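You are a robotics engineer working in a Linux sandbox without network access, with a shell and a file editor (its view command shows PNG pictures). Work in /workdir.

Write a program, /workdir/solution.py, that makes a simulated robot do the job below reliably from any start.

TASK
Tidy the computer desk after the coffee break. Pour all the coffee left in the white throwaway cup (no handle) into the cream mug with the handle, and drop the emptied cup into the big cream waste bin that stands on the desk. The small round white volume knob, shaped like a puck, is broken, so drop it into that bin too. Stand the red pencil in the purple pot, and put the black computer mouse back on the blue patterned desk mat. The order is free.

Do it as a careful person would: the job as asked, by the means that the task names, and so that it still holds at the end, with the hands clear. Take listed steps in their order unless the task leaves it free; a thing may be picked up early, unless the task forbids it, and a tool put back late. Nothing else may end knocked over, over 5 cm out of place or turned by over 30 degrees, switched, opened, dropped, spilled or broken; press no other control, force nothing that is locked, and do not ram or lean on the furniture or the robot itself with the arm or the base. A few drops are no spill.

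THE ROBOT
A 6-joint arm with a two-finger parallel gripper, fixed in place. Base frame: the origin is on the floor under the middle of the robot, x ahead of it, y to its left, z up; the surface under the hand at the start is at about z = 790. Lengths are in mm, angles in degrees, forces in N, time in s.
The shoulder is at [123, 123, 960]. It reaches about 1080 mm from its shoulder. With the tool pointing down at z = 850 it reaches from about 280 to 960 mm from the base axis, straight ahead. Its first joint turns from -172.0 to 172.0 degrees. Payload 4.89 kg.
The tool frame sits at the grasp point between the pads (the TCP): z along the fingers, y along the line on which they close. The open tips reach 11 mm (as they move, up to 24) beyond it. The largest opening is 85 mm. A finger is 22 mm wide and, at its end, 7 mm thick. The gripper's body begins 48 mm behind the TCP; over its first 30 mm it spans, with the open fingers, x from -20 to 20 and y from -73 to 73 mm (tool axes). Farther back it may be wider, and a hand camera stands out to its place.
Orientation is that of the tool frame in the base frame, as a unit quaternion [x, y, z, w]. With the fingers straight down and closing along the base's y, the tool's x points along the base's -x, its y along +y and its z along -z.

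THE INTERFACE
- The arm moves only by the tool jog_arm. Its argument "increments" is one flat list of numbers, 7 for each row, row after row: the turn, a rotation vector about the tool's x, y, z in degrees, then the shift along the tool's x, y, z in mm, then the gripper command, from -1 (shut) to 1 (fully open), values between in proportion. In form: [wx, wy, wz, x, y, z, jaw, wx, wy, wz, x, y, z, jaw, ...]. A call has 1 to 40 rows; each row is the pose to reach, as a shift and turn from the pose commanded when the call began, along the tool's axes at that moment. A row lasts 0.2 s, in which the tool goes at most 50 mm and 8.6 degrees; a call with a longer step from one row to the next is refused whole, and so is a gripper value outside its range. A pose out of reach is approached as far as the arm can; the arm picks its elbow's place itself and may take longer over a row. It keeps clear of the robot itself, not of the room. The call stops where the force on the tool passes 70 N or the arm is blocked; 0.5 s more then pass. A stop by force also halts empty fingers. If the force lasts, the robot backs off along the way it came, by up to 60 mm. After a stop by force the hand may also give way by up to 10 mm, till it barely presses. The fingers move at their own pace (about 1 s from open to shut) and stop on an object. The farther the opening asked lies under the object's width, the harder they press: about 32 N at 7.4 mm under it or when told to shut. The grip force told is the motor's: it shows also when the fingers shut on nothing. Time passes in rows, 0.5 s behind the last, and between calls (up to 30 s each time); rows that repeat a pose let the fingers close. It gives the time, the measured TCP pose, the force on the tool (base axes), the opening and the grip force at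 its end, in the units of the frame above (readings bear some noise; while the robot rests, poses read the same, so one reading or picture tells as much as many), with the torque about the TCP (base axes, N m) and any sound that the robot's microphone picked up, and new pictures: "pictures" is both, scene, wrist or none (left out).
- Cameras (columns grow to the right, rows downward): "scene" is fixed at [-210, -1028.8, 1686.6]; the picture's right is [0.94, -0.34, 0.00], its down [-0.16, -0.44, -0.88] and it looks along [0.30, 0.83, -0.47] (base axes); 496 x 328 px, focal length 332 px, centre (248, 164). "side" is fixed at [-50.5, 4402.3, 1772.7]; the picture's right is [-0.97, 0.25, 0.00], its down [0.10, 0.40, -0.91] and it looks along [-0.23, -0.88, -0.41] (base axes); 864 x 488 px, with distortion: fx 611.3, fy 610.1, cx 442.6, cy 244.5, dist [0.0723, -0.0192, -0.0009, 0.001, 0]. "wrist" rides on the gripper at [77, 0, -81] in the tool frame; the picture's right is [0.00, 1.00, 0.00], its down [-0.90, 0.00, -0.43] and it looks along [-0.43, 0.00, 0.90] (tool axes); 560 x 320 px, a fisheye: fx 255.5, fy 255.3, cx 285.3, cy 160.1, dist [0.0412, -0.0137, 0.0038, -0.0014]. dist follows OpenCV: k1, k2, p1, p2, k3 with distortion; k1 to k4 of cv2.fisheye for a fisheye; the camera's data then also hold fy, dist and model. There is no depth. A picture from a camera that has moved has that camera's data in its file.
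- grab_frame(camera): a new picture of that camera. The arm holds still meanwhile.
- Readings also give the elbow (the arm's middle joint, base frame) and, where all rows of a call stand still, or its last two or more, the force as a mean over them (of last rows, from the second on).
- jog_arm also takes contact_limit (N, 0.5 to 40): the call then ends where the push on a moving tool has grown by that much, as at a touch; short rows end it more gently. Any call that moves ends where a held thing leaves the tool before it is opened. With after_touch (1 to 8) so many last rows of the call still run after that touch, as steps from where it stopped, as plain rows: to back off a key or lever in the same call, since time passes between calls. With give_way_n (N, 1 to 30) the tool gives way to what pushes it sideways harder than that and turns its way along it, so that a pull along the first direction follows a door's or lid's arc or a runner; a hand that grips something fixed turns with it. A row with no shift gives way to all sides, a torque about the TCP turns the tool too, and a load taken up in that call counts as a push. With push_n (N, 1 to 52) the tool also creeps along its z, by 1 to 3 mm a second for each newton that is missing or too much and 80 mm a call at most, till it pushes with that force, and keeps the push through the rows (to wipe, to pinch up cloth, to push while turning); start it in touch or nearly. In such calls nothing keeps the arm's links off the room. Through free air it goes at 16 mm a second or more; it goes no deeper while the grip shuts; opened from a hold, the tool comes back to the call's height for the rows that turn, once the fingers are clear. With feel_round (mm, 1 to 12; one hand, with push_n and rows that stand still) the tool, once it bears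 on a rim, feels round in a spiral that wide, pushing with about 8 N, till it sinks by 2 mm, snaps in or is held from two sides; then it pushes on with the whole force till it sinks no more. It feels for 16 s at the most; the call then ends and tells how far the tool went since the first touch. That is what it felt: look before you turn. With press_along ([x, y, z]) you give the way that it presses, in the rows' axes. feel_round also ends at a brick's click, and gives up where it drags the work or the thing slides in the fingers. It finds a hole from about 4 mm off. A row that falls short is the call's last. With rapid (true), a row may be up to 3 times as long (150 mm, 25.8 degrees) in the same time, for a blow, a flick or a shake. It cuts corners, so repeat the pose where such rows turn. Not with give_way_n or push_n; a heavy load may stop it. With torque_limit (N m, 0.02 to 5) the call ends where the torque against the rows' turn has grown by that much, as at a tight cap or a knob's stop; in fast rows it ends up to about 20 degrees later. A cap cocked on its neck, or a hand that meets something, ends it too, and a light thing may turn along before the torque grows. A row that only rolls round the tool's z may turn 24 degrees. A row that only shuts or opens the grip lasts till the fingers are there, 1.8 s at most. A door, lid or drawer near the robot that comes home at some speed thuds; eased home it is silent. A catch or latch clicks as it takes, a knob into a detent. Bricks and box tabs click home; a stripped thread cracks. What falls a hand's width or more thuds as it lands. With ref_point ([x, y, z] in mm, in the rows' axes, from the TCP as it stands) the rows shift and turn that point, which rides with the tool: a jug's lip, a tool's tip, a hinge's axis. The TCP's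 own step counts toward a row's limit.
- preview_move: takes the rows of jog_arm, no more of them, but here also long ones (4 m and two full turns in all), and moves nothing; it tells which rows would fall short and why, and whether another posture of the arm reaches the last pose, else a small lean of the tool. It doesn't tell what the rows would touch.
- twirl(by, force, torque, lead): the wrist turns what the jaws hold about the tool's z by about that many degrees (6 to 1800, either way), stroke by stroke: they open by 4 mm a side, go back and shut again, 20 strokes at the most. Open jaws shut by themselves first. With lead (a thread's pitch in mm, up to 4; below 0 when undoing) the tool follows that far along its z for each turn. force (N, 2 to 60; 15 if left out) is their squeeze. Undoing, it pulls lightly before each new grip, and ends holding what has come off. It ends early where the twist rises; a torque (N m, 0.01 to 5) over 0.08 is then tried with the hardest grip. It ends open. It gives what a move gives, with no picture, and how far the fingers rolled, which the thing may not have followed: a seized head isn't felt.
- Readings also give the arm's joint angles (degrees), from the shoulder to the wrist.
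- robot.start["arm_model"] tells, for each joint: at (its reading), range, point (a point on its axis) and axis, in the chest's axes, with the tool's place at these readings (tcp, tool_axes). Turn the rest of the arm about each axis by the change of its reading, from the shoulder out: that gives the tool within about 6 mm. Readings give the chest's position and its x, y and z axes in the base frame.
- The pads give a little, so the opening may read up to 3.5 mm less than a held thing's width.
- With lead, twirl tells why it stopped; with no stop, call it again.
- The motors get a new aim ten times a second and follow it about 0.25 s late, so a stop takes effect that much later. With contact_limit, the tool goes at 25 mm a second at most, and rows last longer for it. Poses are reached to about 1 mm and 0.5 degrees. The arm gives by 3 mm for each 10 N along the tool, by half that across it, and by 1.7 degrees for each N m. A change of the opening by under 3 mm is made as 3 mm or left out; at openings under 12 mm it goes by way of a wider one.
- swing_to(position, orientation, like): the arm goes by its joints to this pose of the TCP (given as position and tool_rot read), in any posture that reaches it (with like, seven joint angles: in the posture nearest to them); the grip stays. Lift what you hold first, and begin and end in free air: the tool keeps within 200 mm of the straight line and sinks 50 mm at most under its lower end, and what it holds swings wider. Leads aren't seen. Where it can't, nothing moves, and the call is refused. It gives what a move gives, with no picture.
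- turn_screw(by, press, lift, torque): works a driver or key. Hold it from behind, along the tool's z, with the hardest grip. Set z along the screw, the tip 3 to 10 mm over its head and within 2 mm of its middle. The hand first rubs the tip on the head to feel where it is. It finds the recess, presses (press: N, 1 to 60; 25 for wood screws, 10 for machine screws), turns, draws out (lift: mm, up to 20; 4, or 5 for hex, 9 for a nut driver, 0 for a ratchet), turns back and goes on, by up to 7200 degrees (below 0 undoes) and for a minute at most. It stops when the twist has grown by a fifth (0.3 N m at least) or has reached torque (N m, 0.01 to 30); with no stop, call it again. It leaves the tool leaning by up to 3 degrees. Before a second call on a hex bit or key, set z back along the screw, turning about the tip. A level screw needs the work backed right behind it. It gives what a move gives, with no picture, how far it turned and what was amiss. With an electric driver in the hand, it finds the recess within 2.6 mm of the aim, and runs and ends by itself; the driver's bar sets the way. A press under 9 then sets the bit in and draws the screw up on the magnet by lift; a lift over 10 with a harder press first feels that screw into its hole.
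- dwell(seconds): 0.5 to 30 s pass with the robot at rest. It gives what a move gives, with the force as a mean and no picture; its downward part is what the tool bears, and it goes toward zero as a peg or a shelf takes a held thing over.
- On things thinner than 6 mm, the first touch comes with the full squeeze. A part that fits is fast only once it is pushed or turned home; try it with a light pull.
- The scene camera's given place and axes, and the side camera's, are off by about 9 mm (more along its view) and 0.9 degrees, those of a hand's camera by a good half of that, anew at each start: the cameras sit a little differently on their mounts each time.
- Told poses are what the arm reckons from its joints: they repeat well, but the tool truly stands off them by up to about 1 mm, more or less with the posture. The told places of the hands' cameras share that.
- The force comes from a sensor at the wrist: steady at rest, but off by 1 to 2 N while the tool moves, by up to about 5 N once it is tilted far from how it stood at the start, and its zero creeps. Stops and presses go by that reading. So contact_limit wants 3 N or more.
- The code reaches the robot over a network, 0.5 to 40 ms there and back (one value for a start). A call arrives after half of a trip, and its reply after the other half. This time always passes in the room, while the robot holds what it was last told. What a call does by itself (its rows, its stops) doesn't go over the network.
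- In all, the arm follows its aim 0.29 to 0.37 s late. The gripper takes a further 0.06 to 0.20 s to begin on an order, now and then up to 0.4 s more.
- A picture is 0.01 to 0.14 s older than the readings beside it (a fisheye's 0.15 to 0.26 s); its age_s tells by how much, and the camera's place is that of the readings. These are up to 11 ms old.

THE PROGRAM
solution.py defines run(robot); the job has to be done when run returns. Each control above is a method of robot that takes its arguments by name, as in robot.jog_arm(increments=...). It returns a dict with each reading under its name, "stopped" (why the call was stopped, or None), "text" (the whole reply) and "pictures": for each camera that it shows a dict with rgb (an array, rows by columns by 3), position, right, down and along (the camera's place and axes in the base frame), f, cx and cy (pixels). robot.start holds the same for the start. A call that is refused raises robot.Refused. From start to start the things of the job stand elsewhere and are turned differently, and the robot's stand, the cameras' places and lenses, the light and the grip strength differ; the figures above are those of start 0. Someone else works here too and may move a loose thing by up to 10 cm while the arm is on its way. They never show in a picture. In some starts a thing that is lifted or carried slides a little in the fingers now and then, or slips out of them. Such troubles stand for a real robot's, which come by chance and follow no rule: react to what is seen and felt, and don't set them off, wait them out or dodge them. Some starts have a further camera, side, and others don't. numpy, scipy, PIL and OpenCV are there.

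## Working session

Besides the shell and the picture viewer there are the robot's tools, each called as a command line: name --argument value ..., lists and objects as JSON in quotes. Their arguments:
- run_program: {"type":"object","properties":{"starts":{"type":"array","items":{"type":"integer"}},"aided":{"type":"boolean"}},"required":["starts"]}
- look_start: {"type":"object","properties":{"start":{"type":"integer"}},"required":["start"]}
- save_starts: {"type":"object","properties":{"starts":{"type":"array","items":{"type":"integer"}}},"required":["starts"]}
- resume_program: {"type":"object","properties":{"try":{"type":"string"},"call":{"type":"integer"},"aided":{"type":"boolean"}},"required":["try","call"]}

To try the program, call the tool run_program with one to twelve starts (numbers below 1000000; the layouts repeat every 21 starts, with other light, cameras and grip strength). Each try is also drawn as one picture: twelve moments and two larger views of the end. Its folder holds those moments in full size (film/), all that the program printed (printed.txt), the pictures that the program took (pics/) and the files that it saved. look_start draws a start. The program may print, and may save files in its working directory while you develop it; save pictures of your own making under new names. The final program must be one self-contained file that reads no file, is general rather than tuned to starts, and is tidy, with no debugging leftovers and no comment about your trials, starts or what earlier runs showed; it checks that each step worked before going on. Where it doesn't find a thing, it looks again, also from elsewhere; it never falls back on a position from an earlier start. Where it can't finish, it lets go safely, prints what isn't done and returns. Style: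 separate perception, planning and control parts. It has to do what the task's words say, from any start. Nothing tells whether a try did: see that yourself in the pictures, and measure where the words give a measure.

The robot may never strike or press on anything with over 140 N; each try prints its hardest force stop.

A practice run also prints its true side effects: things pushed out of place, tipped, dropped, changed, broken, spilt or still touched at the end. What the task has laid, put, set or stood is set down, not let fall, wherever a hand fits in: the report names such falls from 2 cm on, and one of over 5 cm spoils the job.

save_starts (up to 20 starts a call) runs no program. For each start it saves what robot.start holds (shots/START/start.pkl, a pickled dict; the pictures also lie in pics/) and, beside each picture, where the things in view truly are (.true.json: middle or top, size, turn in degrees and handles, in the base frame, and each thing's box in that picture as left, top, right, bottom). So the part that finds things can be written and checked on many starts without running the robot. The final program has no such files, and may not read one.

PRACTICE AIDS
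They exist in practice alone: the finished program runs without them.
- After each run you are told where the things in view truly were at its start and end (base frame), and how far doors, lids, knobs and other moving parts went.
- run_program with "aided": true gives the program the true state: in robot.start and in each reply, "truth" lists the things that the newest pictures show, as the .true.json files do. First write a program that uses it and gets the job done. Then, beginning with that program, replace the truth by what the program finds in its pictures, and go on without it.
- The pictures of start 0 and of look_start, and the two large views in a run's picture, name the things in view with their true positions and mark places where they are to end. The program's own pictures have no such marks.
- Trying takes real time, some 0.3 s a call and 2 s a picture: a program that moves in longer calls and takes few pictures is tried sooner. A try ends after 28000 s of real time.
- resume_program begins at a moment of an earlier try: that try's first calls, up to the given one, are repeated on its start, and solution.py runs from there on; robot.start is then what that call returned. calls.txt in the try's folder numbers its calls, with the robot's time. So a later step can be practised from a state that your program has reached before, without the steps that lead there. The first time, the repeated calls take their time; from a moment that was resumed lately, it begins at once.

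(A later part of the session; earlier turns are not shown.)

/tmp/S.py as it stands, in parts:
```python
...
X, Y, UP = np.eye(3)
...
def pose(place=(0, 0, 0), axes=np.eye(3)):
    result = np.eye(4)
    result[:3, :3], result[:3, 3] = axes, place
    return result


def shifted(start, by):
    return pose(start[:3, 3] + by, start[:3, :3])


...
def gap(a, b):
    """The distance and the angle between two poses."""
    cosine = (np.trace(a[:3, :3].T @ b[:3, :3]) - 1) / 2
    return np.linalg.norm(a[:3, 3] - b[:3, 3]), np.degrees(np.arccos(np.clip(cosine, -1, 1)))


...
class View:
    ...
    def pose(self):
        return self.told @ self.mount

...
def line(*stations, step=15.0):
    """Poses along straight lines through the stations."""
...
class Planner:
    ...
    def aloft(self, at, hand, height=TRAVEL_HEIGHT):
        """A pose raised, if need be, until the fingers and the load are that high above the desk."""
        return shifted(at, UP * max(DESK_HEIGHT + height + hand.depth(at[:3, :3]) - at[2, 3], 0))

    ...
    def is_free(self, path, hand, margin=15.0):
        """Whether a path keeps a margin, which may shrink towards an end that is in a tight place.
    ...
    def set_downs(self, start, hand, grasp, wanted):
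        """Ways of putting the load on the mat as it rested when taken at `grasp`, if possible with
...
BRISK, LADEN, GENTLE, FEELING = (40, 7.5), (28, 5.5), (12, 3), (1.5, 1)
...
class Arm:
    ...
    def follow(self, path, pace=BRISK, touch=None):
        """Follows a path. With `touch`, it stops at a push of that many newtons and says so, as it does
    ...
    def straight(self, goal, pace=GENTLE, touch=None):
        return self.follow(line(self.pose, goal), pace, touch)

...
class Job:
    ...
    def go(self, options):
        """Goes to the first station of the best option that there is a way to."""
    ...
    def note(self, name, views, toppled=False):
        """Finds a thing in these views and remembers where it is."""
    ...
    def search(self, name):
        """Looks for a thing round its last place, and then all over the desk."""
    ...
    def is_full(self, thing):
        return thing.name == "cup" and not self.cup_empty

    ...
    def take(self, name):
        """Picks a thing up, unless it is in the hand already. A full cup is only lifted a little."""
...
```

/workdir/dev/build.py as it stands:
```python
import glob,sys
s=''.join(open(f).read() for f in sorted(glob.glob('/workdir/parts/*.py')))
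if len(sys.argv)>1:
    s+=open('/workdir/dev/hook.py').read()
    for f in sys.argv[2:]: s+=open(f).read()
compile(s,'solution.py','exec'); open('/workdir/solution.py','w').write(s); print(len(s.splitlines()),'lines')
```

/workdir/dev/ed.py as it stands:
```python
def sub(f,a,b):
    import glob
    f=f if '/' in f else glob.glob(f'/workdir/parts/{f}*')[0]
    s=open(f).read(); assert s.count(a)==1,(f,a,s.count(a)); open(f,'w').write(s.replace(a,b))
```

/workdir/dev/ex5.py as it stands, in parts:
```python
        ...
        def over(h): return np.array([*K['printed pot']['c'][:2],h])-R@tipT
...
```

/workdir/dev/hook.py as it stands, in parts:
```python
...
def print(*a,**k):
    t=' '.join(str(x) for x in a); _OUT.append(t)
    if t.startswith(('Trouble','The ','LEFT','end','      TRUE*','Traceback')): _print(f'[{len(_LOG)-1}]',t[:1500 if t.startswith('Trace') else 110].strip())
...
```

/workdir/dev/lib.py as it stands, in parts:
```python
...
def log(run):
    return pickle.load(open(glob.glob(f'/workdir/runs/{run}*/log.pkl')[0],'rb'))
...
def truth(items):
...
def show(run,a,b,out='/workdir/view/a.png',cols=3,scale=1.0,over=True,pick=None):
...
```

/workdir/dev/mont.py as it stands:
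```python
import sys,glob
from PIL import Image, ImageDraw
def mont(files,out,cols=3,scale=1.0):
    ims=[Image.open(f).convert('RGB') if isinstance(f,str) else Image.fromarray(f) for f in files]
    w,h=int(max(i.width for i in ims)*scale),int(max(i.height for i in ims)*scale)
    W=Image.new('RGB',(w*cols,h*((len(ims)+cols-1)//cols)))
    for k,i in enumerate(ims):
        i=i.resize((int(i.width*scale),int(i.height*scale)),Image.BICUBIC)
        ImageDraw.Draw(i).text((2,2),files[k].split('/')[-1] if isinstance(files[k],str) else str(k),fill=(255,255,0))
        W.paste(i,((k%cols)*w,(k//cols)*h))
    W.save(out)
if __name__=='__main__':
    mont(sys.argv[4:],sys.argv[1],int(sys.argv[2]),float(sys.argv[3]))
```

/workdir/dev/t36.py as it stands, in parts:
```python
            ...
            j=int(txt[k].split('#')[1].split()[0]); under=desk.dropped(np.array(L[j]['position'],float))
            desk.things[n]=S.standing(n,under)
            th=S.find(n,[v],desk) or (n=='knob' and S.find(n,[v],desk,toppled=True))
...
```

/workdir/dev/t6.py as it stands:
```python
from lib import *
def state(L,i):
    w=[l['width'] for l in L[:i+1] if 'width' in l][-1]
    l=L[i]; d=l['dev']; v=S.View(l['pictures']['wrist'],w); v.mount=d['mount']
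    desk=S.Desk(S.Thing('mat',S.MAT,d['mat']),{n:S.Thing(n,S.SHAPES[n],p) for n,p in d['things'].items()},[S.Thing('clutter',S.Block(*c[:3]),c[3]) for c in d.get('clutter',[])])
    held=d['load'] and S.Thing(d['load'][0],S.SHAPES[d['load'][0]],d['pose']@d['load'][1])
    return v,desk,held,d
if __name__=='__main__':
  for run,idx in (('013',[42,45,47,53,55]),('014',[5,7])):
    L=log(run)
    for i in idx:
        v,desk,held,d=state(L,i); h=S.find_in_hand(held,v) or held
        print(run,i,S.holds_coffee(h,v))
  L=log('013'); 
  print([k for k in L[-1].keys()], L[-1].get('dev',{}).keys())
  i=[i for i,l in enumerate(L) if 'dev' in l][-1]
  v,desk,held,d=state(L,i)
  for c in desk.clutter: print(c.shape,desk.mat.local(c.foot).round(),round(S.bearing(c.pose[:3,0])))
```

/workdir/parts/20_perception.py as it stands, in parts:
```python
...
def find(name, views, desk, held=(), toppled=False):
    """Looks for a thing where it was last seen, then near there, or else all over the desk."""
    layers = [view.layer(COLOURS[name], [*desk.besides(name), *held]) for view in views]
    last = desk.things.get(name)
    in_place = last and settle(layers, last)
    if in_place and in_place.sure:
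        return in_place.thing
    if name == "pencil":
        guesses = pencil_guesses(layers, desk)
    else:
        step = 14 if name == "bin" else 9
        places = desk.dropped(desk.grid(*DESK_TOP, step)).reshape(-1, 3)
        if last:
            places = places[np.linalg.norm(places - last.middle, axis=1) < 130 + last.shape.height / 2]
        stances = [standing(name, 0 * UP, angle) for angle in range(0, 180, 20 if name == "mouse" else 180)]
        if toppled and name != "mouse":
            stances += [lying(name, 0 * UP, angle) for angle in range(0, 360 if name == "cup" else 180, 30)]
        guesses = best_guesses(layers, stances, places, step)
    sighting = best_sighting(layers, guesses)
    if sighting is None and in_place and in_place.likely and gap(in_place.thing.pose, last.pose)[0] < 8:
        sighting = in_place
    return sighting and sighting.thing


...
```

```bash
cd /workdir/dev; cat > e48.py <<'E'
from ed import sub
sub('20','''            places = places[np.linalg.norm(places - last.middle, axis=1) < 130 + last.shape.height / 2]
''','''            away = np.linalg.norm(places - last.middle, axis=1)
            places = places[away < away.min() + 130]
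''')
E
python3 e48.py; sed -i "s/S.standing(n,under)/(S.lying if n=='pencil' else S.standing)(n,under,0)/; s/print(name,'bin'.*/pass/; s/>='016'/>='019'/" t36.py; python3 t36.py | awk '{printf "%s %s %s | ", $1,$3,$(NF-1)" "$NF; if(NR%4==0)print ""}'; cd ..; awk 'length>120{print FILENAME": "FNR": "length}' parts/*.py; python3 dev/build.py dev
```

```text
019_start25 pencil 0.6,-3.7 a0.5 | 019_start25 pencil -5.5,-0.1 a-0.4 | 019_start29 knob -> 0.5,1.0 | 019_start29 mouse 0.2,0.4 a-0.1 | 
020_start25 knob -> -0.9,1.3 | 020_start25 mouse 0.2,1.3 a1.1 | 020_start29 knob -> 0.6,1.0 | 020_start34 mouse -0.1,0.8 a1.8 | 
021_start37 knob -> 0.3,0.4 | 021_start38 knob -> 1.0,-0.5 | 021_start38 mouse 0.2,-1.4 a-1.9 | 1759 lines
Traceback (most recent call last):
  File "/workdir/dev/t36.py", line 12, in <module>
    t=desk.things['bin']; s=S.settle([v.layer(S.paleness,desk.besides('bin')) for v in V],t)
      ~~~~~~~~~~~^^^^^^^
KeyError: 'bin'
```

run_program --starts '[23,46,48,49,50,51,52,53]' --aided true

```text
start 23: the program ran to its end; ended at 288 s after 125 calls; force stops 0; side effects: none; picture: runs/023_start23/film.png
truly, at the start (base frame, mm): mixing cup middle [480.0, 210.0, 833.0], turned 180.0 degrees; mug middle [540.0, 32.0, 840.0], turned -90.0 degrees; cream waste bin top [451.0, -381.0, 793.0], turned 89.0 degrees; volume knob middle [560.0, 530.0, 807.0], turned 180.0 degrees; pencil middle [450.0, 430.0, 797.0], turned -90.0 degrees; printed pot top [570.0, 350.0, 797.0], turned 180.0 degrees; fan test stand middle [-959.0, 3494.0, 893.0], turned 0.0 degrees; computer mouse middle [650.0, -310.0, 808.0], turned -100.0 degrees; desk mat middle [545.0, 180.0, 791.0], turned 180.0 degrees; cream waste bin middle [451.0,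 -381.0, 908.0], turned 89.0 degrees
truly, at the end (base frame, mm): mixing cup middle [431.0, -397.0, 825.0], turned 99.0 degrees; mug middle [540.0, 32.0, 840.0], turned -90.0 degrees; volume knob middle [497.0, -375.0, 815.0], turned 18.0 degrees; pencil middle [588.0, 352.0, 881.0], turned -169.0 degrees; printed pot top [570.0, 350.0, 797.0], turned 180.0 degrees; fan test stand middle [-959.0, 3494.0, 893.0], turned 0.0 degrees; computer mouse middle [543.0, -181.0, 811.0], turned 94.0 degrees; desk mat middle [545.0, 180.0, 791.0], turned 180.0 degrees; cream waste bin middle [449.0, -382.0, 908.0], turned 89.0 degrees; wrist rest middle [445.0, 0.0, 799.0], turned 180.0 degrees; desk speaker middle [830.0, -180.0, 850.0], turned -90.0 degrees; desk speaker middle [740.0, -420.0, 850.0], turned -90.0 degrees; keyboard middle [675.0, 80.0, 808.0], turned -90.0 degrees; standing desk top top [550.0, 0.0, 790.0], turned -90.0 degrees; monitor middle [874.0, 30.0, 1062.0], turned -90.0 degrees
truly, parts that move: drive dock copy button slides from 0 (shut) to 4 (open) mm: -0 at the start, -0 to -0 on the way, -0 at the end; computer power switch turns from 0 (shut) to 44 (open) degrees: -0 at the start, -0 to -0 on the way, -0 at the end
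[19] TRUE* knob moved by [-50.  18.   0.] tilt 0
[23] Trouble: the fingers missed the knob.
[125] LEFT []
[125] end t 287.9 calls 126 real 467

start 46: the program ran to its end; ended at 432 s after 214 calls; force stops 0; side effects: none; picture: runs/023_start46/film.png
truly, at the start (base frame, mm): mixing cup middle [530.0, 210.0, 833.0], turned 180.0 degrees; mug middle [590.0, 32.0, 840.0], turned -90.0 degrees; volume knob middle [610.0, 530.0, 807.0], turned 180.0 degrees; pencil middle [500.0, 430.0, 797.0], turned -90.0 degrees; printed pot top [620.0, 350.0, 797.0], turned 180.0 degrees; fan test stand middle [-909.0, 3494.0, 893.0], turned 0.0 degrees; computer mouse middle [686.0, -309.0, 808.0], turned 85.0 degrees; desk mat middle [595.0, 180.0, 791.0], turned 180.0 degrees
truly, at the end (base frame, mm): mixing cup middle [510.0, -498.0, 834.0], turned 20.0 degrees; mug middle [590.0, 32.0, 840.0], turned -90.0 degrees; volume knob middle [569.0, -561.0, 815.0], turned 161.0 degrees; printed pot top [620.0, 350.0, 797.0], turned 180.0 degrees; fan test stand middle [-909.0, 3494.0, 893.0], turned 0.0 degrees; computer mouse middle [585.0, -181.0, 811.0], turned 92.0 degrees; desk mat middle [595.0, 180.0, 791.0], turned 180.0 degrees; wrist rest middle [495.0, 0.0, 799.0], turned 180.0 degrees; desk speaker middle [880.0, -180.0, 850.0], turned -90.0 degrees; desk speaker middle [790.0, -420.0, 850.0], turned -90.0 degrees; keyboard middle [725.0, 80.0, 808.0], turned -90.0 degrees; cream waste bin middle [524.0, -537.0, 908.0], turned 99.0 degrees; standing desk top top [600.0, 0.0, 790.0], turned -90.0 degrees; monitor middle [924.0, 30.0, 1062.0], turned -90.0 degrees
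truly, parts that move: drive dock copy button slides from 0 (shut) to 4 (open) mm: -0 at the start, -0 to -0 on the way, -0 at the end; middle computer fan turns from 0 (shut) to 360 (open) degrees: 0 at the start, 0 to 0 on the way, 0 at the end; top computer fan turns from 0 (shut) to 360 (open) degrees: 0 at the start, 0 to 0 on the way, 0 at the end; bottom computer fan turns from 0 (shut) to 360 (open) degrees: 0 at the start, 0 to 0 on the way, 0 at the end; small printer door turns from 0 (shut) to 110 (open) degrees: 0 at the start, 0 to 0 on the way, 0 at the end; computer power switch turns from 0 (shut) to 44 (open) degrees: -0 at the start, -0 to -0 on the way, -0 at the end; standing desk down button slides from 0 (shut) to 4 (open) mm: -0 at the start, -0 to -0 on the way, -0 at the end; standing desk up button slides from 0 (shut) to 4 (open) mm: -0 at the start, -0 to -0 on the way, -0 at the end
[28] Trouble: the knob slipped out of the fingers.
[98] Trouble: the pencil slipped out of the fingers.
[116] Trouble: the pencil slipped out of the fingers.
[131] Trouble: the pencil slipped out of the fingers.
[151] Trouble: the pencil slipped out of the fingers.
[190] Trouble: the mouse slipped out of the fingers.
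[214] LEFT []
[214] end t 432.3 calls 215 real 686

start 48: the program ran to its end; ended at 299 s after 131 calls; force stops 0; side effects: none; picture: runs/023_start48/film.png
truly, at the start (base frame, mm): mixing cup middle [530.0, 160.0, 833.0], turned 180.0 degrees; mug middle [590.0, -18.0, 840.0], turned -90.0 degrees; cream waste bin top [526.0, -545.0, 793.0], turned 72.0 degrees; volume knob middle [610.0, 480.0, 807.0], turned 180.0 degrees; pencil middle [500.0, 380.0, 797.0], turned -90.0 degrees; printed pot top [620.0, 300.0, 797.0], turned 180.0 degrees; fan test stand middle [-909.0, 3444.0, 893.0], turned 0.0 degrees; computer mouse middle [690.0, -344.0, 808.0], turned 80.0 degrees; desk mat middle [595.0, 130.0, 791.0], turned 180.0 degrees
truly, at the end (base frame, mm): mixing cup middle [501.0, -548.0, 825.0], turned 89.0 degrees; mug middle [590.0, -18.0, 840.0], turned -90.0 degrees; volume knob middle [571.0, -524.0, 808.0], turned 92.0 degrees; pencil middle [607.0, 286.0, 881.0], turned 45.0 degrees; printed pot top [620.0, 300.0, 797.0], turned 180.0 degrees; fan test stand middle [-909.0, 3444.0, 893.0], turned 0.0 degrees; computer mouse middle [595.0, -230.0, 811.0], turned 90.0 degrees; desk mat middle [595.0, 130.0, 791.0], turned 180.0 degrees; wrist rest middle [495.0, -50.0, 799.0], turned 180.0 degrees; desk speaker middle [880.0, -230.0, 850.0], turned -90.0 degrees; cream waste bin middle [525.0, -545.0, 908.0], turned 72.0 degrees; desk speaker middle [790.0, -470.0, 850.0], turned -90.0 degrees; keyboard middle [725.0, 30.0, 808.0], turned -90.0 degrees; standing desk top top [600.0, -50.0, 790.0], turned -90.0 degrees; monitor middle [924.0, -20.0, 1062.0], turned -90.0 degrees
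truly, parts that move: drive dock copy button slides from 0 (shut) to 4 (open) mm: -0 at the start, -0 to -0 on the way, -0 at the end; computer power switch turns from 0 (shut) to 44 (open) degrees: -0 at the start, -0 to -0 on the way, -0 at the end; top computer fan turns from 0 (shut) to 360 (open) degrees: 0 at the start, 0 to 0 on the way, 0 at the end; middle computer fan turns from 0 (shut) to 360 (open) degrees: 0 at the start, 0 to 0 on the way, 0 at the end
[101] Trouble: the mouse slipped out of the fingers.
[109] TRUE* mouse moved by [-89. -35.   0.] tilt 0
[131] LEFT []
[131] end t 298.6 calls 132 real 480

start 49: the program ran to its end; ended at 267 s after 111 calls; force stops 0; side effects: none; picture: runs/023_start49/film.png
truly, at the start (base frame, mm): mixing cup middle [480.0, 210.0, 833.0], turned 180.0 degrees; mug middle [540.0, 32.0, 840.0], turned -90.0 degrees; volume knob middle [560.0, 530.0, 807.0], turned 180.0 degrees; pencil middle [450.0, 430.0, 797.0], turned -90.0 degrees; printed pot top [570.0, 350.0, 797.0], turned 180.0 degrees; fan test stand middle [-959.0, 3494.0, 893.0], turned 0.0 degrees; computer mouse middle [531.0, -311.0, 808.0], turned 162.0 degrees; desk mat middle [545.0, 180.0, 791.0], turned 180.0 degrees
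truly, at the end (base frame, mm): mixing cup middle [525.0, -530.0, 834.0], turned -172.0 degrees; mug middle [540.0, 32.0, 840.0], turned -90.0 degrees; volume knob middle [487.0, -567.0, 815.0], turned -38.0 degrees; pencil middle [560.0, 335.0, 881.0], turned 55.0 degrees; printed pot top [570.0, 350.0, 797.0], turned 180.0 degrees; fan test stand middle [-959.0, 3494.0, 893.0], turned 0.0 degrees; computer mouse middle [534.0, -180.0, 811.0], turned 89.0 degrees; desk mat middle [545.0, 180.0, 791.0], turned 180.0 degrees; wrist rest middle [445.0, 0.0, 799.0], turned 180.0 degrees; desk speaker middle [830.0, -180.0, 850.0], turned -90.0 degrees; desk speaker middle [740.0, -420.0, 850.0], turned -90.0 degrees; keyboard middle [675.0, 80.0, 808.0], turned -90.0 degrees; cream waste bin middle [513.0, -539.0, 908.0], turned 1.0 degrees; standing desk top top [550.0, 0.0, 790.0], turned -90.0 degrees; monitor middle [874.0, 30.0, 1062.0], turned -90.0 degrees
truly, parts that move: drive dock copy button slides from 0 (shut) to 4 (open) mm: -0 at the start, -0 to -0 on the way, -0 at the end; computer power switch turns from 0 (shut) to 44 (open) degrees: -0 at the start, -0 to -0 on the way, -0 at the end; middle computer fan turns from 0 (shut) to 360 (open) degrees: 0 at the start, 0 to 0 on the way, 0 at the end; top computer fan turns from 0 (shut) to 360 (open) degrees: 0 at the start, 0 to 0 on the way, 0 at the end; bottom computer fan turns from 0 (shut) to 360 (open) degrees: 0 at the start, 0 to 0 on the way, 0 at the end
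[111] LEFT []
[111] end t 266.5 calls 112 real 437

start 50: the program ran to its end; ended at 264 s after 111 calls; force stops 0; side effects: none; picture: runs/023_start50/film.png
truly, at the start (base frame, mm): mixing cup middle [530.0, 260.0, 833.0], turned 180.0 degrees; mug middle [590.0, 82.0, 840.0], turned -90.0 degrees; volume knob middle [610.0, 580.0, 807.0], turned 180.0 degrees; pencil middle [500.0, 480.0, 797.0], turned -90.0 degrees; printed pot top [620.0, 400.0, 797.0], turned 180.0 degrees; fan test stand middle [-909.0, 3544.0, 893.0], turned 0.0 degrees; computer mouse middle [670.0, -248.0, 808.0], turned -90.0 degrees; desk mat middle [595.0, 230.0, 791.0], turned 180.0 degrees
truly, at the end (base frame, mm): mixing cup middle [536.0, -484.0, 834.0], turned 32.0 degrees; mug middle [590.0, 82.0, 840.0], turned -90.0 degrees; volume knob middle [610.0, -429.0, 808.0], turned 179.0 degrees; printed pot top [620.0, 400.0, 797.0], turned 180.0 degrees; fan test stand middle [-909.0, 3544.0, 893.0], turned 0.0 degrees; computer mouse middle [585.0, -131.0, 811.0], turned -89.0 degrees; desk mat middle [595.0, 230.0, 791.0], turned 180.0 degrees; wrist rest middle [495.0, 50.0, 799.0], turned 180.0 degrees; desk speaker middle [880.0, -130.0, 850.0], turned -90.0 degrees; cream waste bin middle [570.0, -461.0, 908.0], turned 88.0 degrees; desk speaker middle [790.0, -370.0, 850.0], turned -90.0 degrees; keyboard middle [725.0, 130.0, 808.0], turned -90.0 degrees; standing desk top top [600.0, 50.0, 790.0], turned -90.0 degrees; monitor middle [924.0, 80.0, 1062.0], turned -90.0 degrees
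truly, parts that move: drive dock copy button slides from 0 (shut) to 4 (open) mm: -0 at the start, -0 to -0 on the way, -0 at the end; computer power switch turns from 0 (shut) to 44 (open) degrees: -0 at the start, -0 to -0 on the way, -0 at the end; middle computer fan turns from 0 (shut) to 360 (open) degrees: 0 at the start, 0 to 0 on the way, 0 at the end; top computer fan turns from 0 (shut) to 360 (open) degrees: 0 at the start, 0 to 0 on the way, 0 at the end; bottom computer fan turns from 0 (shut) to 360 (open) degrees: 0 at the start, 0 to 0 on the way, 0 at the end
[111] LEFT []
[111] end t 263.8 calls 112 real 434

start 51: the program ran to its end; ended at 262 s after 111 calls; force stops 0; side effects: none; picture: runs/023_start51/film.png
truly, at the start (base frame, mm): mixing cup middle [580.0, 210.0, 833.0], turned 180.0 degrees; mug middle [640.0, 32.0, 840.0], turned -90.0 degrees; volume knob middle [660.0, 530.0, 807.0], turned 180.0 degrees; pencil middle [550.0, 430.0, 797.0], turned -90.0 degrees; printed pot top [670.0, 350.0, 797.0], turned 180.0 degrees; fan test stand middle [-859.0, 3494.0, 893.0], turned 0.0 degrees; computer mouse middle [576.0, -358.0, 808.0], turned 163.0 degrees; desk mat middle [645.0, 180.0, 791.0], turned 180.0 degrees
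truly, at the end (base frame, mm): mixing cup middle [632.0, -535.0, 834.0], turned 171.0 degrees; mug middle [640.0, 32.0, 840.0], turned -90.0 degrees; volume knob middle [641.0, -586.0, 808.0], turned -170.0 degrees; printed pot top [670.0, 350.0, 797.0], turned 180.0 degrees; fan test stand middle [-859.0, 3494.0, 893.0], turned 0.0 degrees; computer mouse middle [634.0, -191.0, 811.0], turned 90.0 degrees; desk mat middle [645.0, 180.0, 791.0], turned 180.0 degrees; wrist rest middle [545.0, 0.0, 799.0], turned 180.0 degrees; desk speaker middle [930.0, -180.0, 850.0], turned -90.0 degrees; desk speaker middle [840.0, -420.0, 850.0], turned -90.0 degrees; keyboard middle [775.0, 80.0, 808.0], turned -90.0 degrees; cream waste bin middle [638.0, -561.0, 908.0], turned -175.0 degrees; standing desk top top [650.0, 0.0, 790.0], turned -90.0 degrees; monitor middle [974.0, 30.0, 1062.0], turned -90.0 degrees
truly, parts that move: drive dock copy button slides from 0 (shut) to 4 (open) mm: -0 at the start, -0 to -0 on the way, -0 at the end; middle computer fan turns from 0 (shut) to 360 (open) degrees: 0 at the start, 0 to 0 on the way, 0 at the end; top computer fan turns from 0 (shut) to 360 (open) degrees: 0 at the start, 0 to 0 on the way, 0 at the end; bottom computer fan turns from 0 (shut) to 360 (open) degrees: 0 at the start, 0 to 0 on the way, 0 at the end; computer power switch turns from 0 (shut) to 44 (open) degrees: -0 at the start, -0 to -0 on the way, -0 at the end; small printer file dial turns from 0 (shut) to 120 (open) degrees: 0 at the start, 0 to 0 on the way, 0 at the end
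[111] LEFT []
[111] end t 262.4 calls 112 real 424

start 52: the program ran to its end; ended at 260 s after 111 calls; force stops 0; side effects: none; picture: runs/023_start52/film.png
truly, at the start (base frame, mm): mixing cup middle [480.0, 210.0, 833.0], turned 180.0 degrees; mug middle [540.0, 32.0, 840.0], turned -90.0 degrees; volume knob middle [560.0, 530.0, 807.0], turned 180.0 degrees; pencil middle [450.0, 430.0, 797.0], turned -90.0 degrees; printed pot top [570.0, 350.0, 797.0], turned 180.0 degrees; fan test stand middle [-945.0, 3441.0, 893.0], turned -2.0 degrees; computer mouse middle [528.0, -305.0, 808.0], turned -88.0 degrees; desk mat middle [545.0, 180.0, 791.0], turned 180.0 degrees
truly, at the end (base frame, mm): mixing cup middle [549.0, -482.0, 834.0], turned 118.0 degrees; mug middle [540.0, 32.0, 840.0], turned -90.0 degrees; volume knob middle [501.0, -496.0, 815.0], turned -96.0 degrees; printed pot top [570.0, 350.0, 797.0], turned 180.0 degrees; fan test stand middle [-945.0, 3441.0, 893.0], turned -2.0 degrees; computer mouse middle [546.0, -180.0, 811.0], turned -89.0 degrees; desk mat middle [545.0, 180.0, 791.0], turned 180.0 degrees; wrist rest middle [445.0, 0.0, 799.0], turned 180.0 degrees; cream waste bin middle [551.0, -478.0, 908.0], turned -8.0 degrees; desk speaker middle [830.0, -180.0, 850.0], turned -90.0 degrees; desk speaker middle [740.0, -420.0, 850.0], turned -90.0 degrees; keyboard middle [675.0, 80.0, 808.0], turned -90.0 degrees; monitor middle [874.0, 30.0, 1062.0], turned -90.0 degrees; standing desk top top [550.0, 0.0, 790.0], turned -90.0 degrees
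truly, parts that move: drive dock copy button slides from 0 (shut) to 4 (open) mm: -0 at the start, -0 to -0 on the way, -0 at the end; middle computer fan turns from 0 (shut) to 360 (open) degrees: 0 at the start, 0 to 0 on the way, 0 at the end; top computer fan turns from 0 (shut) to 360 (open) degrees: 0 at the start, 0 to 0 on the way, 0 at the end; bottom computer fan turns from 0 (shut) to 360 (open) degrees: 0 at the start, 0 to 0 on the way, 0 at the end; computer power switch turns from 0 (shut) to 44 (open) degrees: -0 at the start, -0 to -0 on the way, -0 at the end
[111] LEFT []
[111] end t 259.9 calls 112 real 421

start 53: the program ran to its end; ended at 635 s after 291 calls; force stops 0; side effects: mouse tipped; picture: runs/023_start53/film.png
truly, at the start (base frame, mm): mixing cup middle [530.0, 160.0, 833.0], turned -180.0 degrees; mug middle [590.0, -18.0, 840.0], turned -90.0 degrees; cream waste bin top [590.0, -587.0, 793.0], turned -78.0 degrees; volume knob middle [610.0, 480.0, 807.0], turned -180.0 degrees; pencil middle [500.0, 380.0, 797.0], turned -90.0 degrees; printed pot top [620.0, 300.0, 797.0], turned -180.0 degrees; fan test stand middle [-910.0, 3444.0, 893.0], turned 0.0 degrees; computer mouse middle [700.0, -360.0, 808.0], turned -100.0 degrees; desk mat middle [595.0, 130.0, 791.0], turned -180.0 degrees
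truly, at the end (base frame, mm): mixing cup middle [567.0, -609.0, 834.0], turned -159.0 degrees; mug middle [590.0, -18.0, 840.0], turned -90.0 degrees; cream waste bin top [590.0, -587.0, 793.0], turned -78.0 degrees; volume knob middle [593.0, -544.0, 808.0], turned 167.0 degrees; pencil middle [619.0, 315.0, 879.0], turned 75.0 degrees; printed pot top [620.0, 300.0, 797.0], turned 180.0 degrees; fan test stand middle [-910.0, 3444.0, 893.0], turned 0.0 degrees; computer mouse middle [668.0, -324.0, 813.0], turned 10.0 degrees; desk mat middle [595.0, 130.0, 791.0], turned -180.0 degrees; cream waste bin middle [590.0, -587.0, 908.0], turned -78.0 degrees; desk speaker middle [790.0, -470.0, 850.0], turned -90.0 degrees; desk speaker middle [880.0, -230.0, 850.0], turned -90.0 degrees; computer power switch middle [740.0, -770.0, 1288.0], turned to -0.0 degrees (shut 0.0, open 44.0)
truly, parts that move: drive dock copy button slides from 0 (shut) to 4 (open) mm: -0 at the start, -0 to -0 on the way, -0 at the end; computer power switch turns from 0 (shut) to 44 (open) degrees: -0 at the start, -0 to -0 on the way, -0 at the end; middle computer fan turns from 0 (shut) to 360 (open) degrees: 0 at the start, 0 to 0 on the way, 0 at the end; top computer fan turns from 0 (shut) to 360 (open) degrees: 0 at the start, 0 to 0 on the way, 0 at the end
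[80] Trouble: the pencil slipped out of the fingers.
[100] Trouble: the pencil slipped out of the fingers.
[140] Trouble: the mouse slipped out of the fingers.
[156] Trouble: the mouse slipped out of the fingers.
[171] Trouble: the fingers missed the mouse.
[195] Trouble: the fingers missed the mouse.
[207] Trouble: the fingers missed the mouse.
[219] Trouble: the fingers missed the mouse.
[231] Trouble: the fingers missed the mouse.
[249] Trouble: the mouse is not to be seen.
[259] Trouble: the mouse is not to be seen.
[269] Trouble: the mouse is not to be seen.
[279] Trouble: the mouse is not to be seen.
[289] Trouble: the mouse is not to be seen.
[291] LEFT ['put the mouse on the mat']
[291] end t 634.6 calls 292 real 918
```

```bash
cd /workdir/dev; sed -n '/take(.mouse/,$p' ../runs/023_start53/dev.txt | cut -c1-150 | head -60; cat > t46.py <<'E'
from lib import *
from t6 import state
L=log('023_start53')
for i in range(126,236):
    l=L[i]
    if 'dev' in l:
        T=truth(l['truth']).get('mouse'); v,desk,held,d=state(L,i); m=desk.things.get('mouse')
        if T and (i<175 or i%4==0): print(i,d['caller'][-1],'true',T['c'],round(T['yaw']),T['tilt'],T['raw'].get('size'),'| believed',m and np.round(m.middle),m and round(m.course))
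    elif 'position' in l and i<172: print(i,np.round(l['position']),l['width'],l['grip_force'],l['wrist_force'],(l['stopped'] or '')[18:50])
show('023_start53',0,0,pick=[i for i in range(141,180) if 'dev' in L[i]][:12],cols=3)
E
python3 t46.py
```

```text
take('mouse',) #129 t280.2 real 450
   #140 t303.0 [ 689. -358.  869.] w45.5 g1.5 F[0.4, 0.7, -0.6] STOP stopped in row 9: the held thing left the tool; the commande 
Trouble: the mouse slipped out of the fingers.
after_slip #140 t303.0 real 478
take('mouse',) #143 t309.5 real 485
   #156 t334.4 [ 635. -280. 1000.] w16.7 g1.4 F[0.3, -0.2, 0.1] STOP stopped in row 6: the held thing left the tool; the commande thud
Trouble: the mouse slipped out of the fingers.
after_slip #156 t334.4 real 519
      TRUE mouse moved by [-5. 39.  5.] tilt 142
take('mouse',) #159 t339.6 real 525
   find mouse #164 1v -> [ 699. -326.  809.] err [ 1.  -4.7] 0.2s
Trouble: the fingers missed the mouse.
take('mouse',) #171 t365.8 real 563
      TRUE mouse moved by [-7. -1.  0.] tilt 140
   find mouse #176 1v -> [ 691. -326.  809.] err [ 0.4 -4.3] 0.2s
   find mouse #178 1v -> [ 695. -342.  809.] err [  4.2 -20.2] 0.3s
   find mouse #188 1v -> [ 691. -326.  809.] err [ 0.3 -4.1] 0.2s
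Trouble: the fingers missed the mouse.
take('mouse',) #195 t410.0 real 626
      TRUE mouse moved by [-6. -1.  0.] tilt 137
   find mouse #198 1v -> [ 686. -327.  809.] err [ 0.8 -4.4] 0.0s
   find mouse #200 1v -> [ 686. -328.  809.] err [ 1.  -4.7] 0.3s
   find mouse #202 1v -> [ 684. -327.  809.] err [-0.9 -4.3] 0.3s
Trouble: the fingers missed the mouse.
take('mouse',) #207 t432.8 real 656
      TRUE mouse moved by [-6. -1.  0.] tilt 137
   find mouse #214 1v -> [ 677. -329.  809.] err [-1.6 -4.7] 0.2s
Trouble: the fingers missed the mouse.
take('mouse',) #219 t455.4 real 686
      TRUE mouse moved by [-7.  0.  0.] tilt 137
   find mouse #222 1v -> [ 674. -328.  809.] err [ 2.2 -4. ] 0.0s
   find mouse #224 1v -> [ 673. -328.  809.] err [ 0.9 -4.1] 0.2s
Trouble: the fingers missed the mouse.
take('mouse',) #231 t477.7 real 715
      TRUE mouse moved by [-4.  0.  0.] tilt 137
   find mouse #234 1v -> [ 671. -330.  809.] err [ 3.2 -6.5] 0.2s
   find mouse #236 1v -> None  0.2s
search('mouse',) #237 t487.0 real 726
   find mouse #239 1v -> None  0.5s
sweep #239 t489.9 real 730
   find mouse #249 5v -> None  7.5s
Trouble: the mouse is not to be seen.
take('mouse',) #249 t512.8 real 763
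search('mouse',) #249 t512.8 real 763
sweep #249 t512.8 real 763
   find mouse #259 5v -> None  5.8s
Trouble: the mouse is not to be seen.
take('mouse',) #259 t540.9 real 799
search('mouse',) #259 t540.9 real 799
sweep #259 t540.9 real 799
   find mouse #269 5v -> None  6.2s
Trouble: the mouse is not to be seen.
take('mouse',) #269 t569.3 real 834
search('mouse',) #269 t569.3 real 834
sweep #269 t569.3 real 834
   find mouse #279 5v -> None  6.5s
Trouble: the mouse is not to be seen.
take('mouse',) #279 t598.2 real 873
search('mouse',) #279 t598.2 real 873
sweep #279 t598.2 real 873
126 [606. 282. 966.] 24.0 0.0 [-1.2, 0.1, -1.0] 
127 [ 578.  235. 1024.] 24.0 0.1 [-0.9, -0.1, -0.9] 
128 [495. 330. 999.] 24.0 0.1 [1.2, 0.4, 0.3] 
129 look_at true [ 700. -360.  808.] -10 0 [66.0, 116.0, 37.0] | believed [ 699. -361.  809.] 170
130 [495. 330. 999.] 85.1 0.0 [1.0, 0.6, 0.2] 
131 [ 688. -359.  994.] 85.1 0.0 [0.4, 0.8, -0.2] 
132 close_in true [ 700. -360.  808.] -10 0 [66.0, 116.0, 37.0] | believed [ 699. -361.  809.] 170
133 [ 689. -358.  870.] 85.1 0.1 [0.0, 0.6, -0.1] 
134 close_in true [ 700. -360.  808.] -10 0 [66.0, 116.0, 37.0] | believed [ 699. -360.  809.] 169
135 [ 699. -360.  815.] 85.1 0.0 [-0.2, 0.6, 0.0] 
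136 close_in true [ 700. -360.  808.] -10 0 [66.0, 116.0, 37.0] | believed [ 699. -360.  809.] 169
137 [ 699. -360.  811.] 85.1 0.1 [-0.1, 0.6, 0.1] 
138 [ 699. -360.  811.] 65.6 24.5 [0.2, 0.9, 1.7] 
139 [ 699. -360.  811.] 65.6 24.8 [0.5, 0.1, 1.7] 
140 [ 689. -358.  869.] 45.5 1.5 [0.4, 0.7, -0.6] the held thing left the tool; th
141 [ 689. -358.  869.] 85.1 0.1 [0.4, 0.9, -0.3] 
142 [ 714. -263. 1029.] 85.1 0.0 [0.7, 0.1, 0.1] 
143 look_at true [ 703. -360.  808.] -28 0 [66.0, 116.0, 37.0] | believed None None
144 [ 714. -263. 1029.] 85.1 0.1 [0.6, 0.0, 0.1] 
145 [ 697. -359.  991.] 85.1 0.0 [0.1, 0.9, 0.1] 
146 close_in true [ 703. -360.  808.] -28 0 [66.0, 116.0, 37.0] | believed [ 702. -361.  809.] -29
147 [ 698. -357.  870.] 85.1 0.0 [0.2, 0.8, 0.0] 
148 close_in true [ 703. -360.  808.] -28 0 [66.0, 116.0, 37.0] | believed [ 702. -361.  809.] -29
149 [ 703. -360.  814.] 85.1 0.0 [0.3, 0.5, 0.1] 
150 close_in true [ 703. -360.  808.] -28 0 [66.0, 116.0, 37.0] | believed [ 702. -360.  809.] -29
151 [ 702. -361.  810.] 85.1 0.1 [0.0, 0.7, 0.2] 
152 [ 702. -361.  811.] 65.6 25.0 [-0.9, 1.5, 6.0] 
153 [ 702. -361.  811.] 65.6 24.6 [-0.8, 0.8, 3.2] 
154 [ 698. -358.  870.] 65.6 24.6 [-0.3, 0.4, -1.5] 
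155 [ 698. -358.  991.] 65.6 24.6 [0.4, 0.5, -1.2] 
156 [ 635. -280. 1000.] 16.7 1.4 [0.3, -0.2, 0.1] the held thing left the tool; th
157 [ 635. -280. 1000.] 85.1 0.0 [-0.1, 0.4, -0.1] 
158 [ 704. -212. 1032.] 85.1 0.0 [-0.3, -0.4, 0.6] 
159 look_at true [ 698. -321.  813.] 120 142 [66.0, 116.0, 37.0] | believed None None
160 [ 704. -212. 1032.] 85.1 0.1 [-0.3, -0.3, 0.4] 
161 [ 697. -324.  991.] 85.1 0.1 [0.1, 0.6, -0.1] 
162 close_in true [ 698. -321.  813.] 120 142 [66.0, 116.0, 37.0] | believed [ 696. -324.  809.] 118
163 [ 697. -324.  870.] 85.1 0.1 [0.0, 0.5, 0.4] 
164 close_in true [ 698. -321.  813.] 120 142 [66.0, 116.0, 37.0] | believed [ 698. -325.  809.] 118
165 [ 700. -326.  814.] 85.1 0.1 [-0.5, 0.4, 0.2] 
166 close_in true [ 698. -321.  813.] 120 142 [66.0, 116.0, 37.0] | believed [ 699. -326.  809.] 117
167 [ 696. -325.  809.] 85.1 0.1 [0.0, 0.2, 0.3] 
168 [ 696. -325.  810.] 56.3 23.7 [0.1, 0.2, 0.2] 
169 [ 696. -325.  810.] 56.3 23.1 [0.0, 0.2, 0.2] 
170 [ 696. -325.  810.] 85.1 0.1 [-0.1, 0.2, 0.1] 
171 [ 696. -324.  991.] 85.1 0.2 [-0.1, 0.2, -0.2] 
174 close_in true [ 691. -322.  813.] 115 140 [66.0, 116.0, 37.0] | believed [ 696. -324.  809.] 114
176 close_in true [ 691. -322.  813.] 115 140 [66.0, 116.0, 37.0] | believed [ 691. -326.  809.] 113
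188 close_in true [ 691. -322.  813.] 115 140 [66.0, 116.0, 37.0] | believed [ 691. -326.  809.] 113
200 close_in true [ 685. -323.  813.] 112 137 [66.0, 116.0, 37.0] | believed [ 686. -327.  809.] 110
212 close_in true [ 679. -324.  813.] 107 137 [66.0, 116.0, 37.0] | believed [ 679. -328.  809.] 106
224 close_in true [ 672. -324.  813.] 103 137 [66.0, 116.0, 37.0] | believed [ 674. -328.  809.] 103
```

View /workdir/view/a.png

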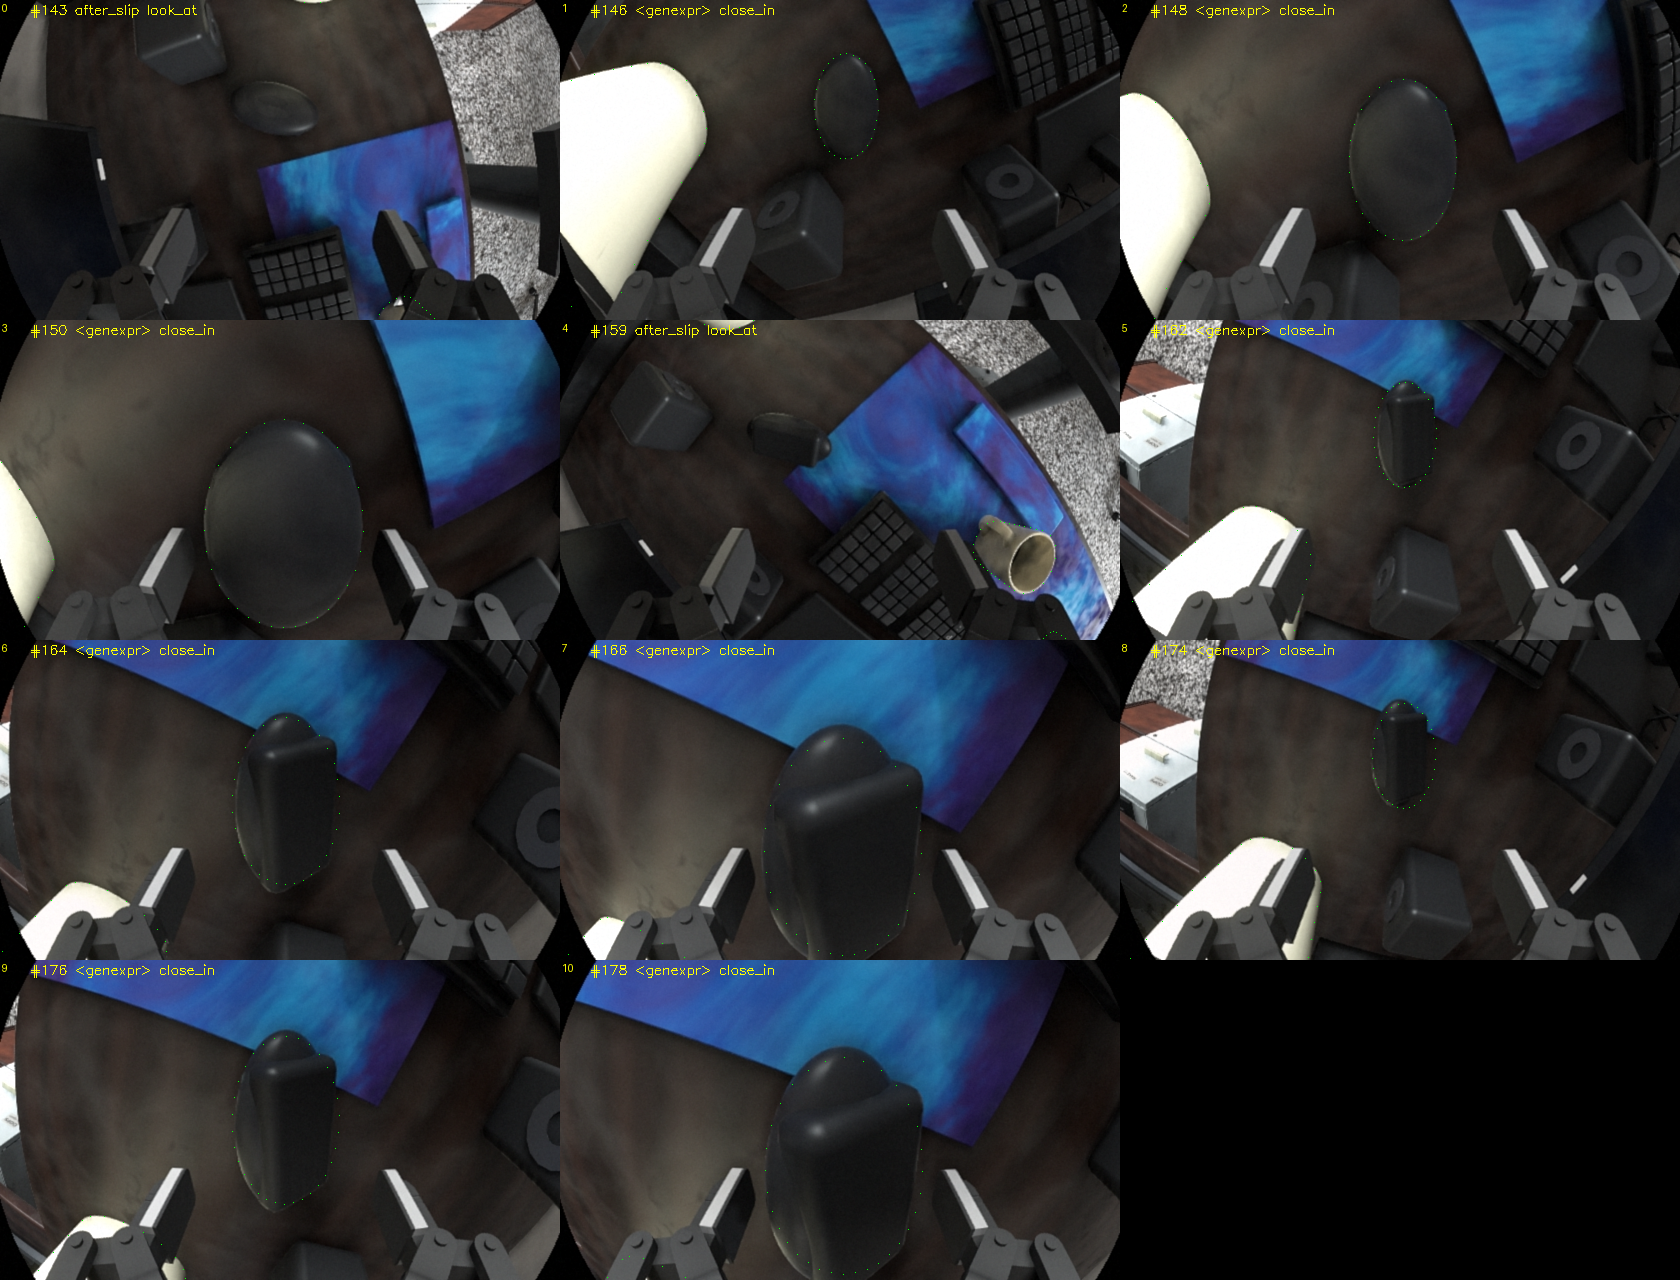

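```bash
cd /workdir/dev; cat > e49.py <<'E'
from ed import sub
sub('30','''    def turning(self, start, goal):''','''    def skim(self, start, options, hand):
        """The lowest free path to just above the end of one of the options, with that option's stations.
        A load that slips on it cannot turn over. None if there is no such path."""
        for height, option in product((15, 30, 50), options):
            path = line(start, *(self.aloft(at, hand, height) for at in (start, option.stations[-1])))
            if self.is_free(path, hand, margin=8):
                return path, option.stations
        return None

    def turning(self, start, goal):''')
sub('50','''        """Picks a thing up, unless it is in the hand already. A full cup is only lifted a little."""''',
'''        """Closes the fingers on a thing, unless it is in the hand already."""''')
sub('50','''        del self.desk.things[name]
        if self.is_full(thing):
            self.arm.straight(shifted(self.arm.pose, 35 * UP))
        else:
            self.arm.straight(before)
            self.arm.straight(above, LADEN)
''','''        del self.desk.things[name]

    def lift(self):
        """Takes the load out by the way the hand came in, unless it has left its place already."""
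        above, before, at = self.way_in
        if gap(self.arm.pose, at)[0] < 5:
            self.arm.straight(before)
            self.arm.straight(above, LADEN)

    def carry_low(self, options):
        """Takes the load to just above one of the places; high up only where there is no low way."""
        skim = self.plan.skim(self.arm.pose, options, self.arm.hand)
        if skim is None:
            self.lift()
            return self.go(options)
        path, stations = skim
        self.arm.follow(path, GENTLE)
        return stations
''')
sub('50','''        self.arm.straight(shifted(at, 50 * UP), LADEN)
''','''        self.arm.straight(shifted(at, min(self.arm.pose[2, 3] - at[2, 3], 50) * UP), LADEN)
''')
sub('50','''        self.take(name)
        waste_bin = self.search("bin")
''','''        self.take(name)
        self.lift()
        waste_bin = self.search("bin")
''')
sub('50','''        self.take(name)
        mug = self.note(''','''        self.take(name)
        self.arm.straight(self.plan.aloft(self.arm.pose, self.arm.hand, 38))
        mug = self.note(''')
sub('50','''        self.take(name)
        self.note("pot"''','''        self.take(name)
        self.lift()
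        self.note("pot"''')
sub('50','''            stations = self.go(self.plan.set_downs(''','''            stations = self.carry_low(self.plan.set_downs(''')
E
python3 e49.py; cat t14.py | head -50
```

```text
from lib import *
import t5
rng=np.random.default_rng(int(sys.argv[1])); names=sys.argv[3:]
for it in range(int(sys.argv[2])):
    k=int(rng.integers(21)); s,D=t5.layout(k); n=names[it%len(names)]; th=D.things[n]
    for _ in range(200):
        d=rng.uniform(50,100)*S.heading(rng.uniform(0,360)); new=th.moved(S.pose(d))
        b=S.apply(new.pose,new.shape.balls[:,:3]); r=new.shape.balls[:,3]
        room=min((o.distance(b)-r).min() for o in D.besides(n)+D.clutter+S.Planner(None,D).furniture)
        loc=D.mat.local(b)
        if room>20 and loc[:,0].min()>-165 and loc[:,1].max()<460: break
    else: continue
    D.things[n]=new.moved(S.pose(D.dropped(new.middle)-D.dropped(th.middle)-d)); out=t5.whole(s,D)
    parts=out.split(' | '); low=[p for p in parts if 'FAIL' in p or (' c' in p and p.split(' c')[-1].split()[0].lstrip('-').isdigit() and int(p.split(' c')[-1].split()[0])<5)]
    print(k,n,D.mat.local(new.middle).round()[:2],round(room),low,flush=True) if low else print('.',end='',flush=True)
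```

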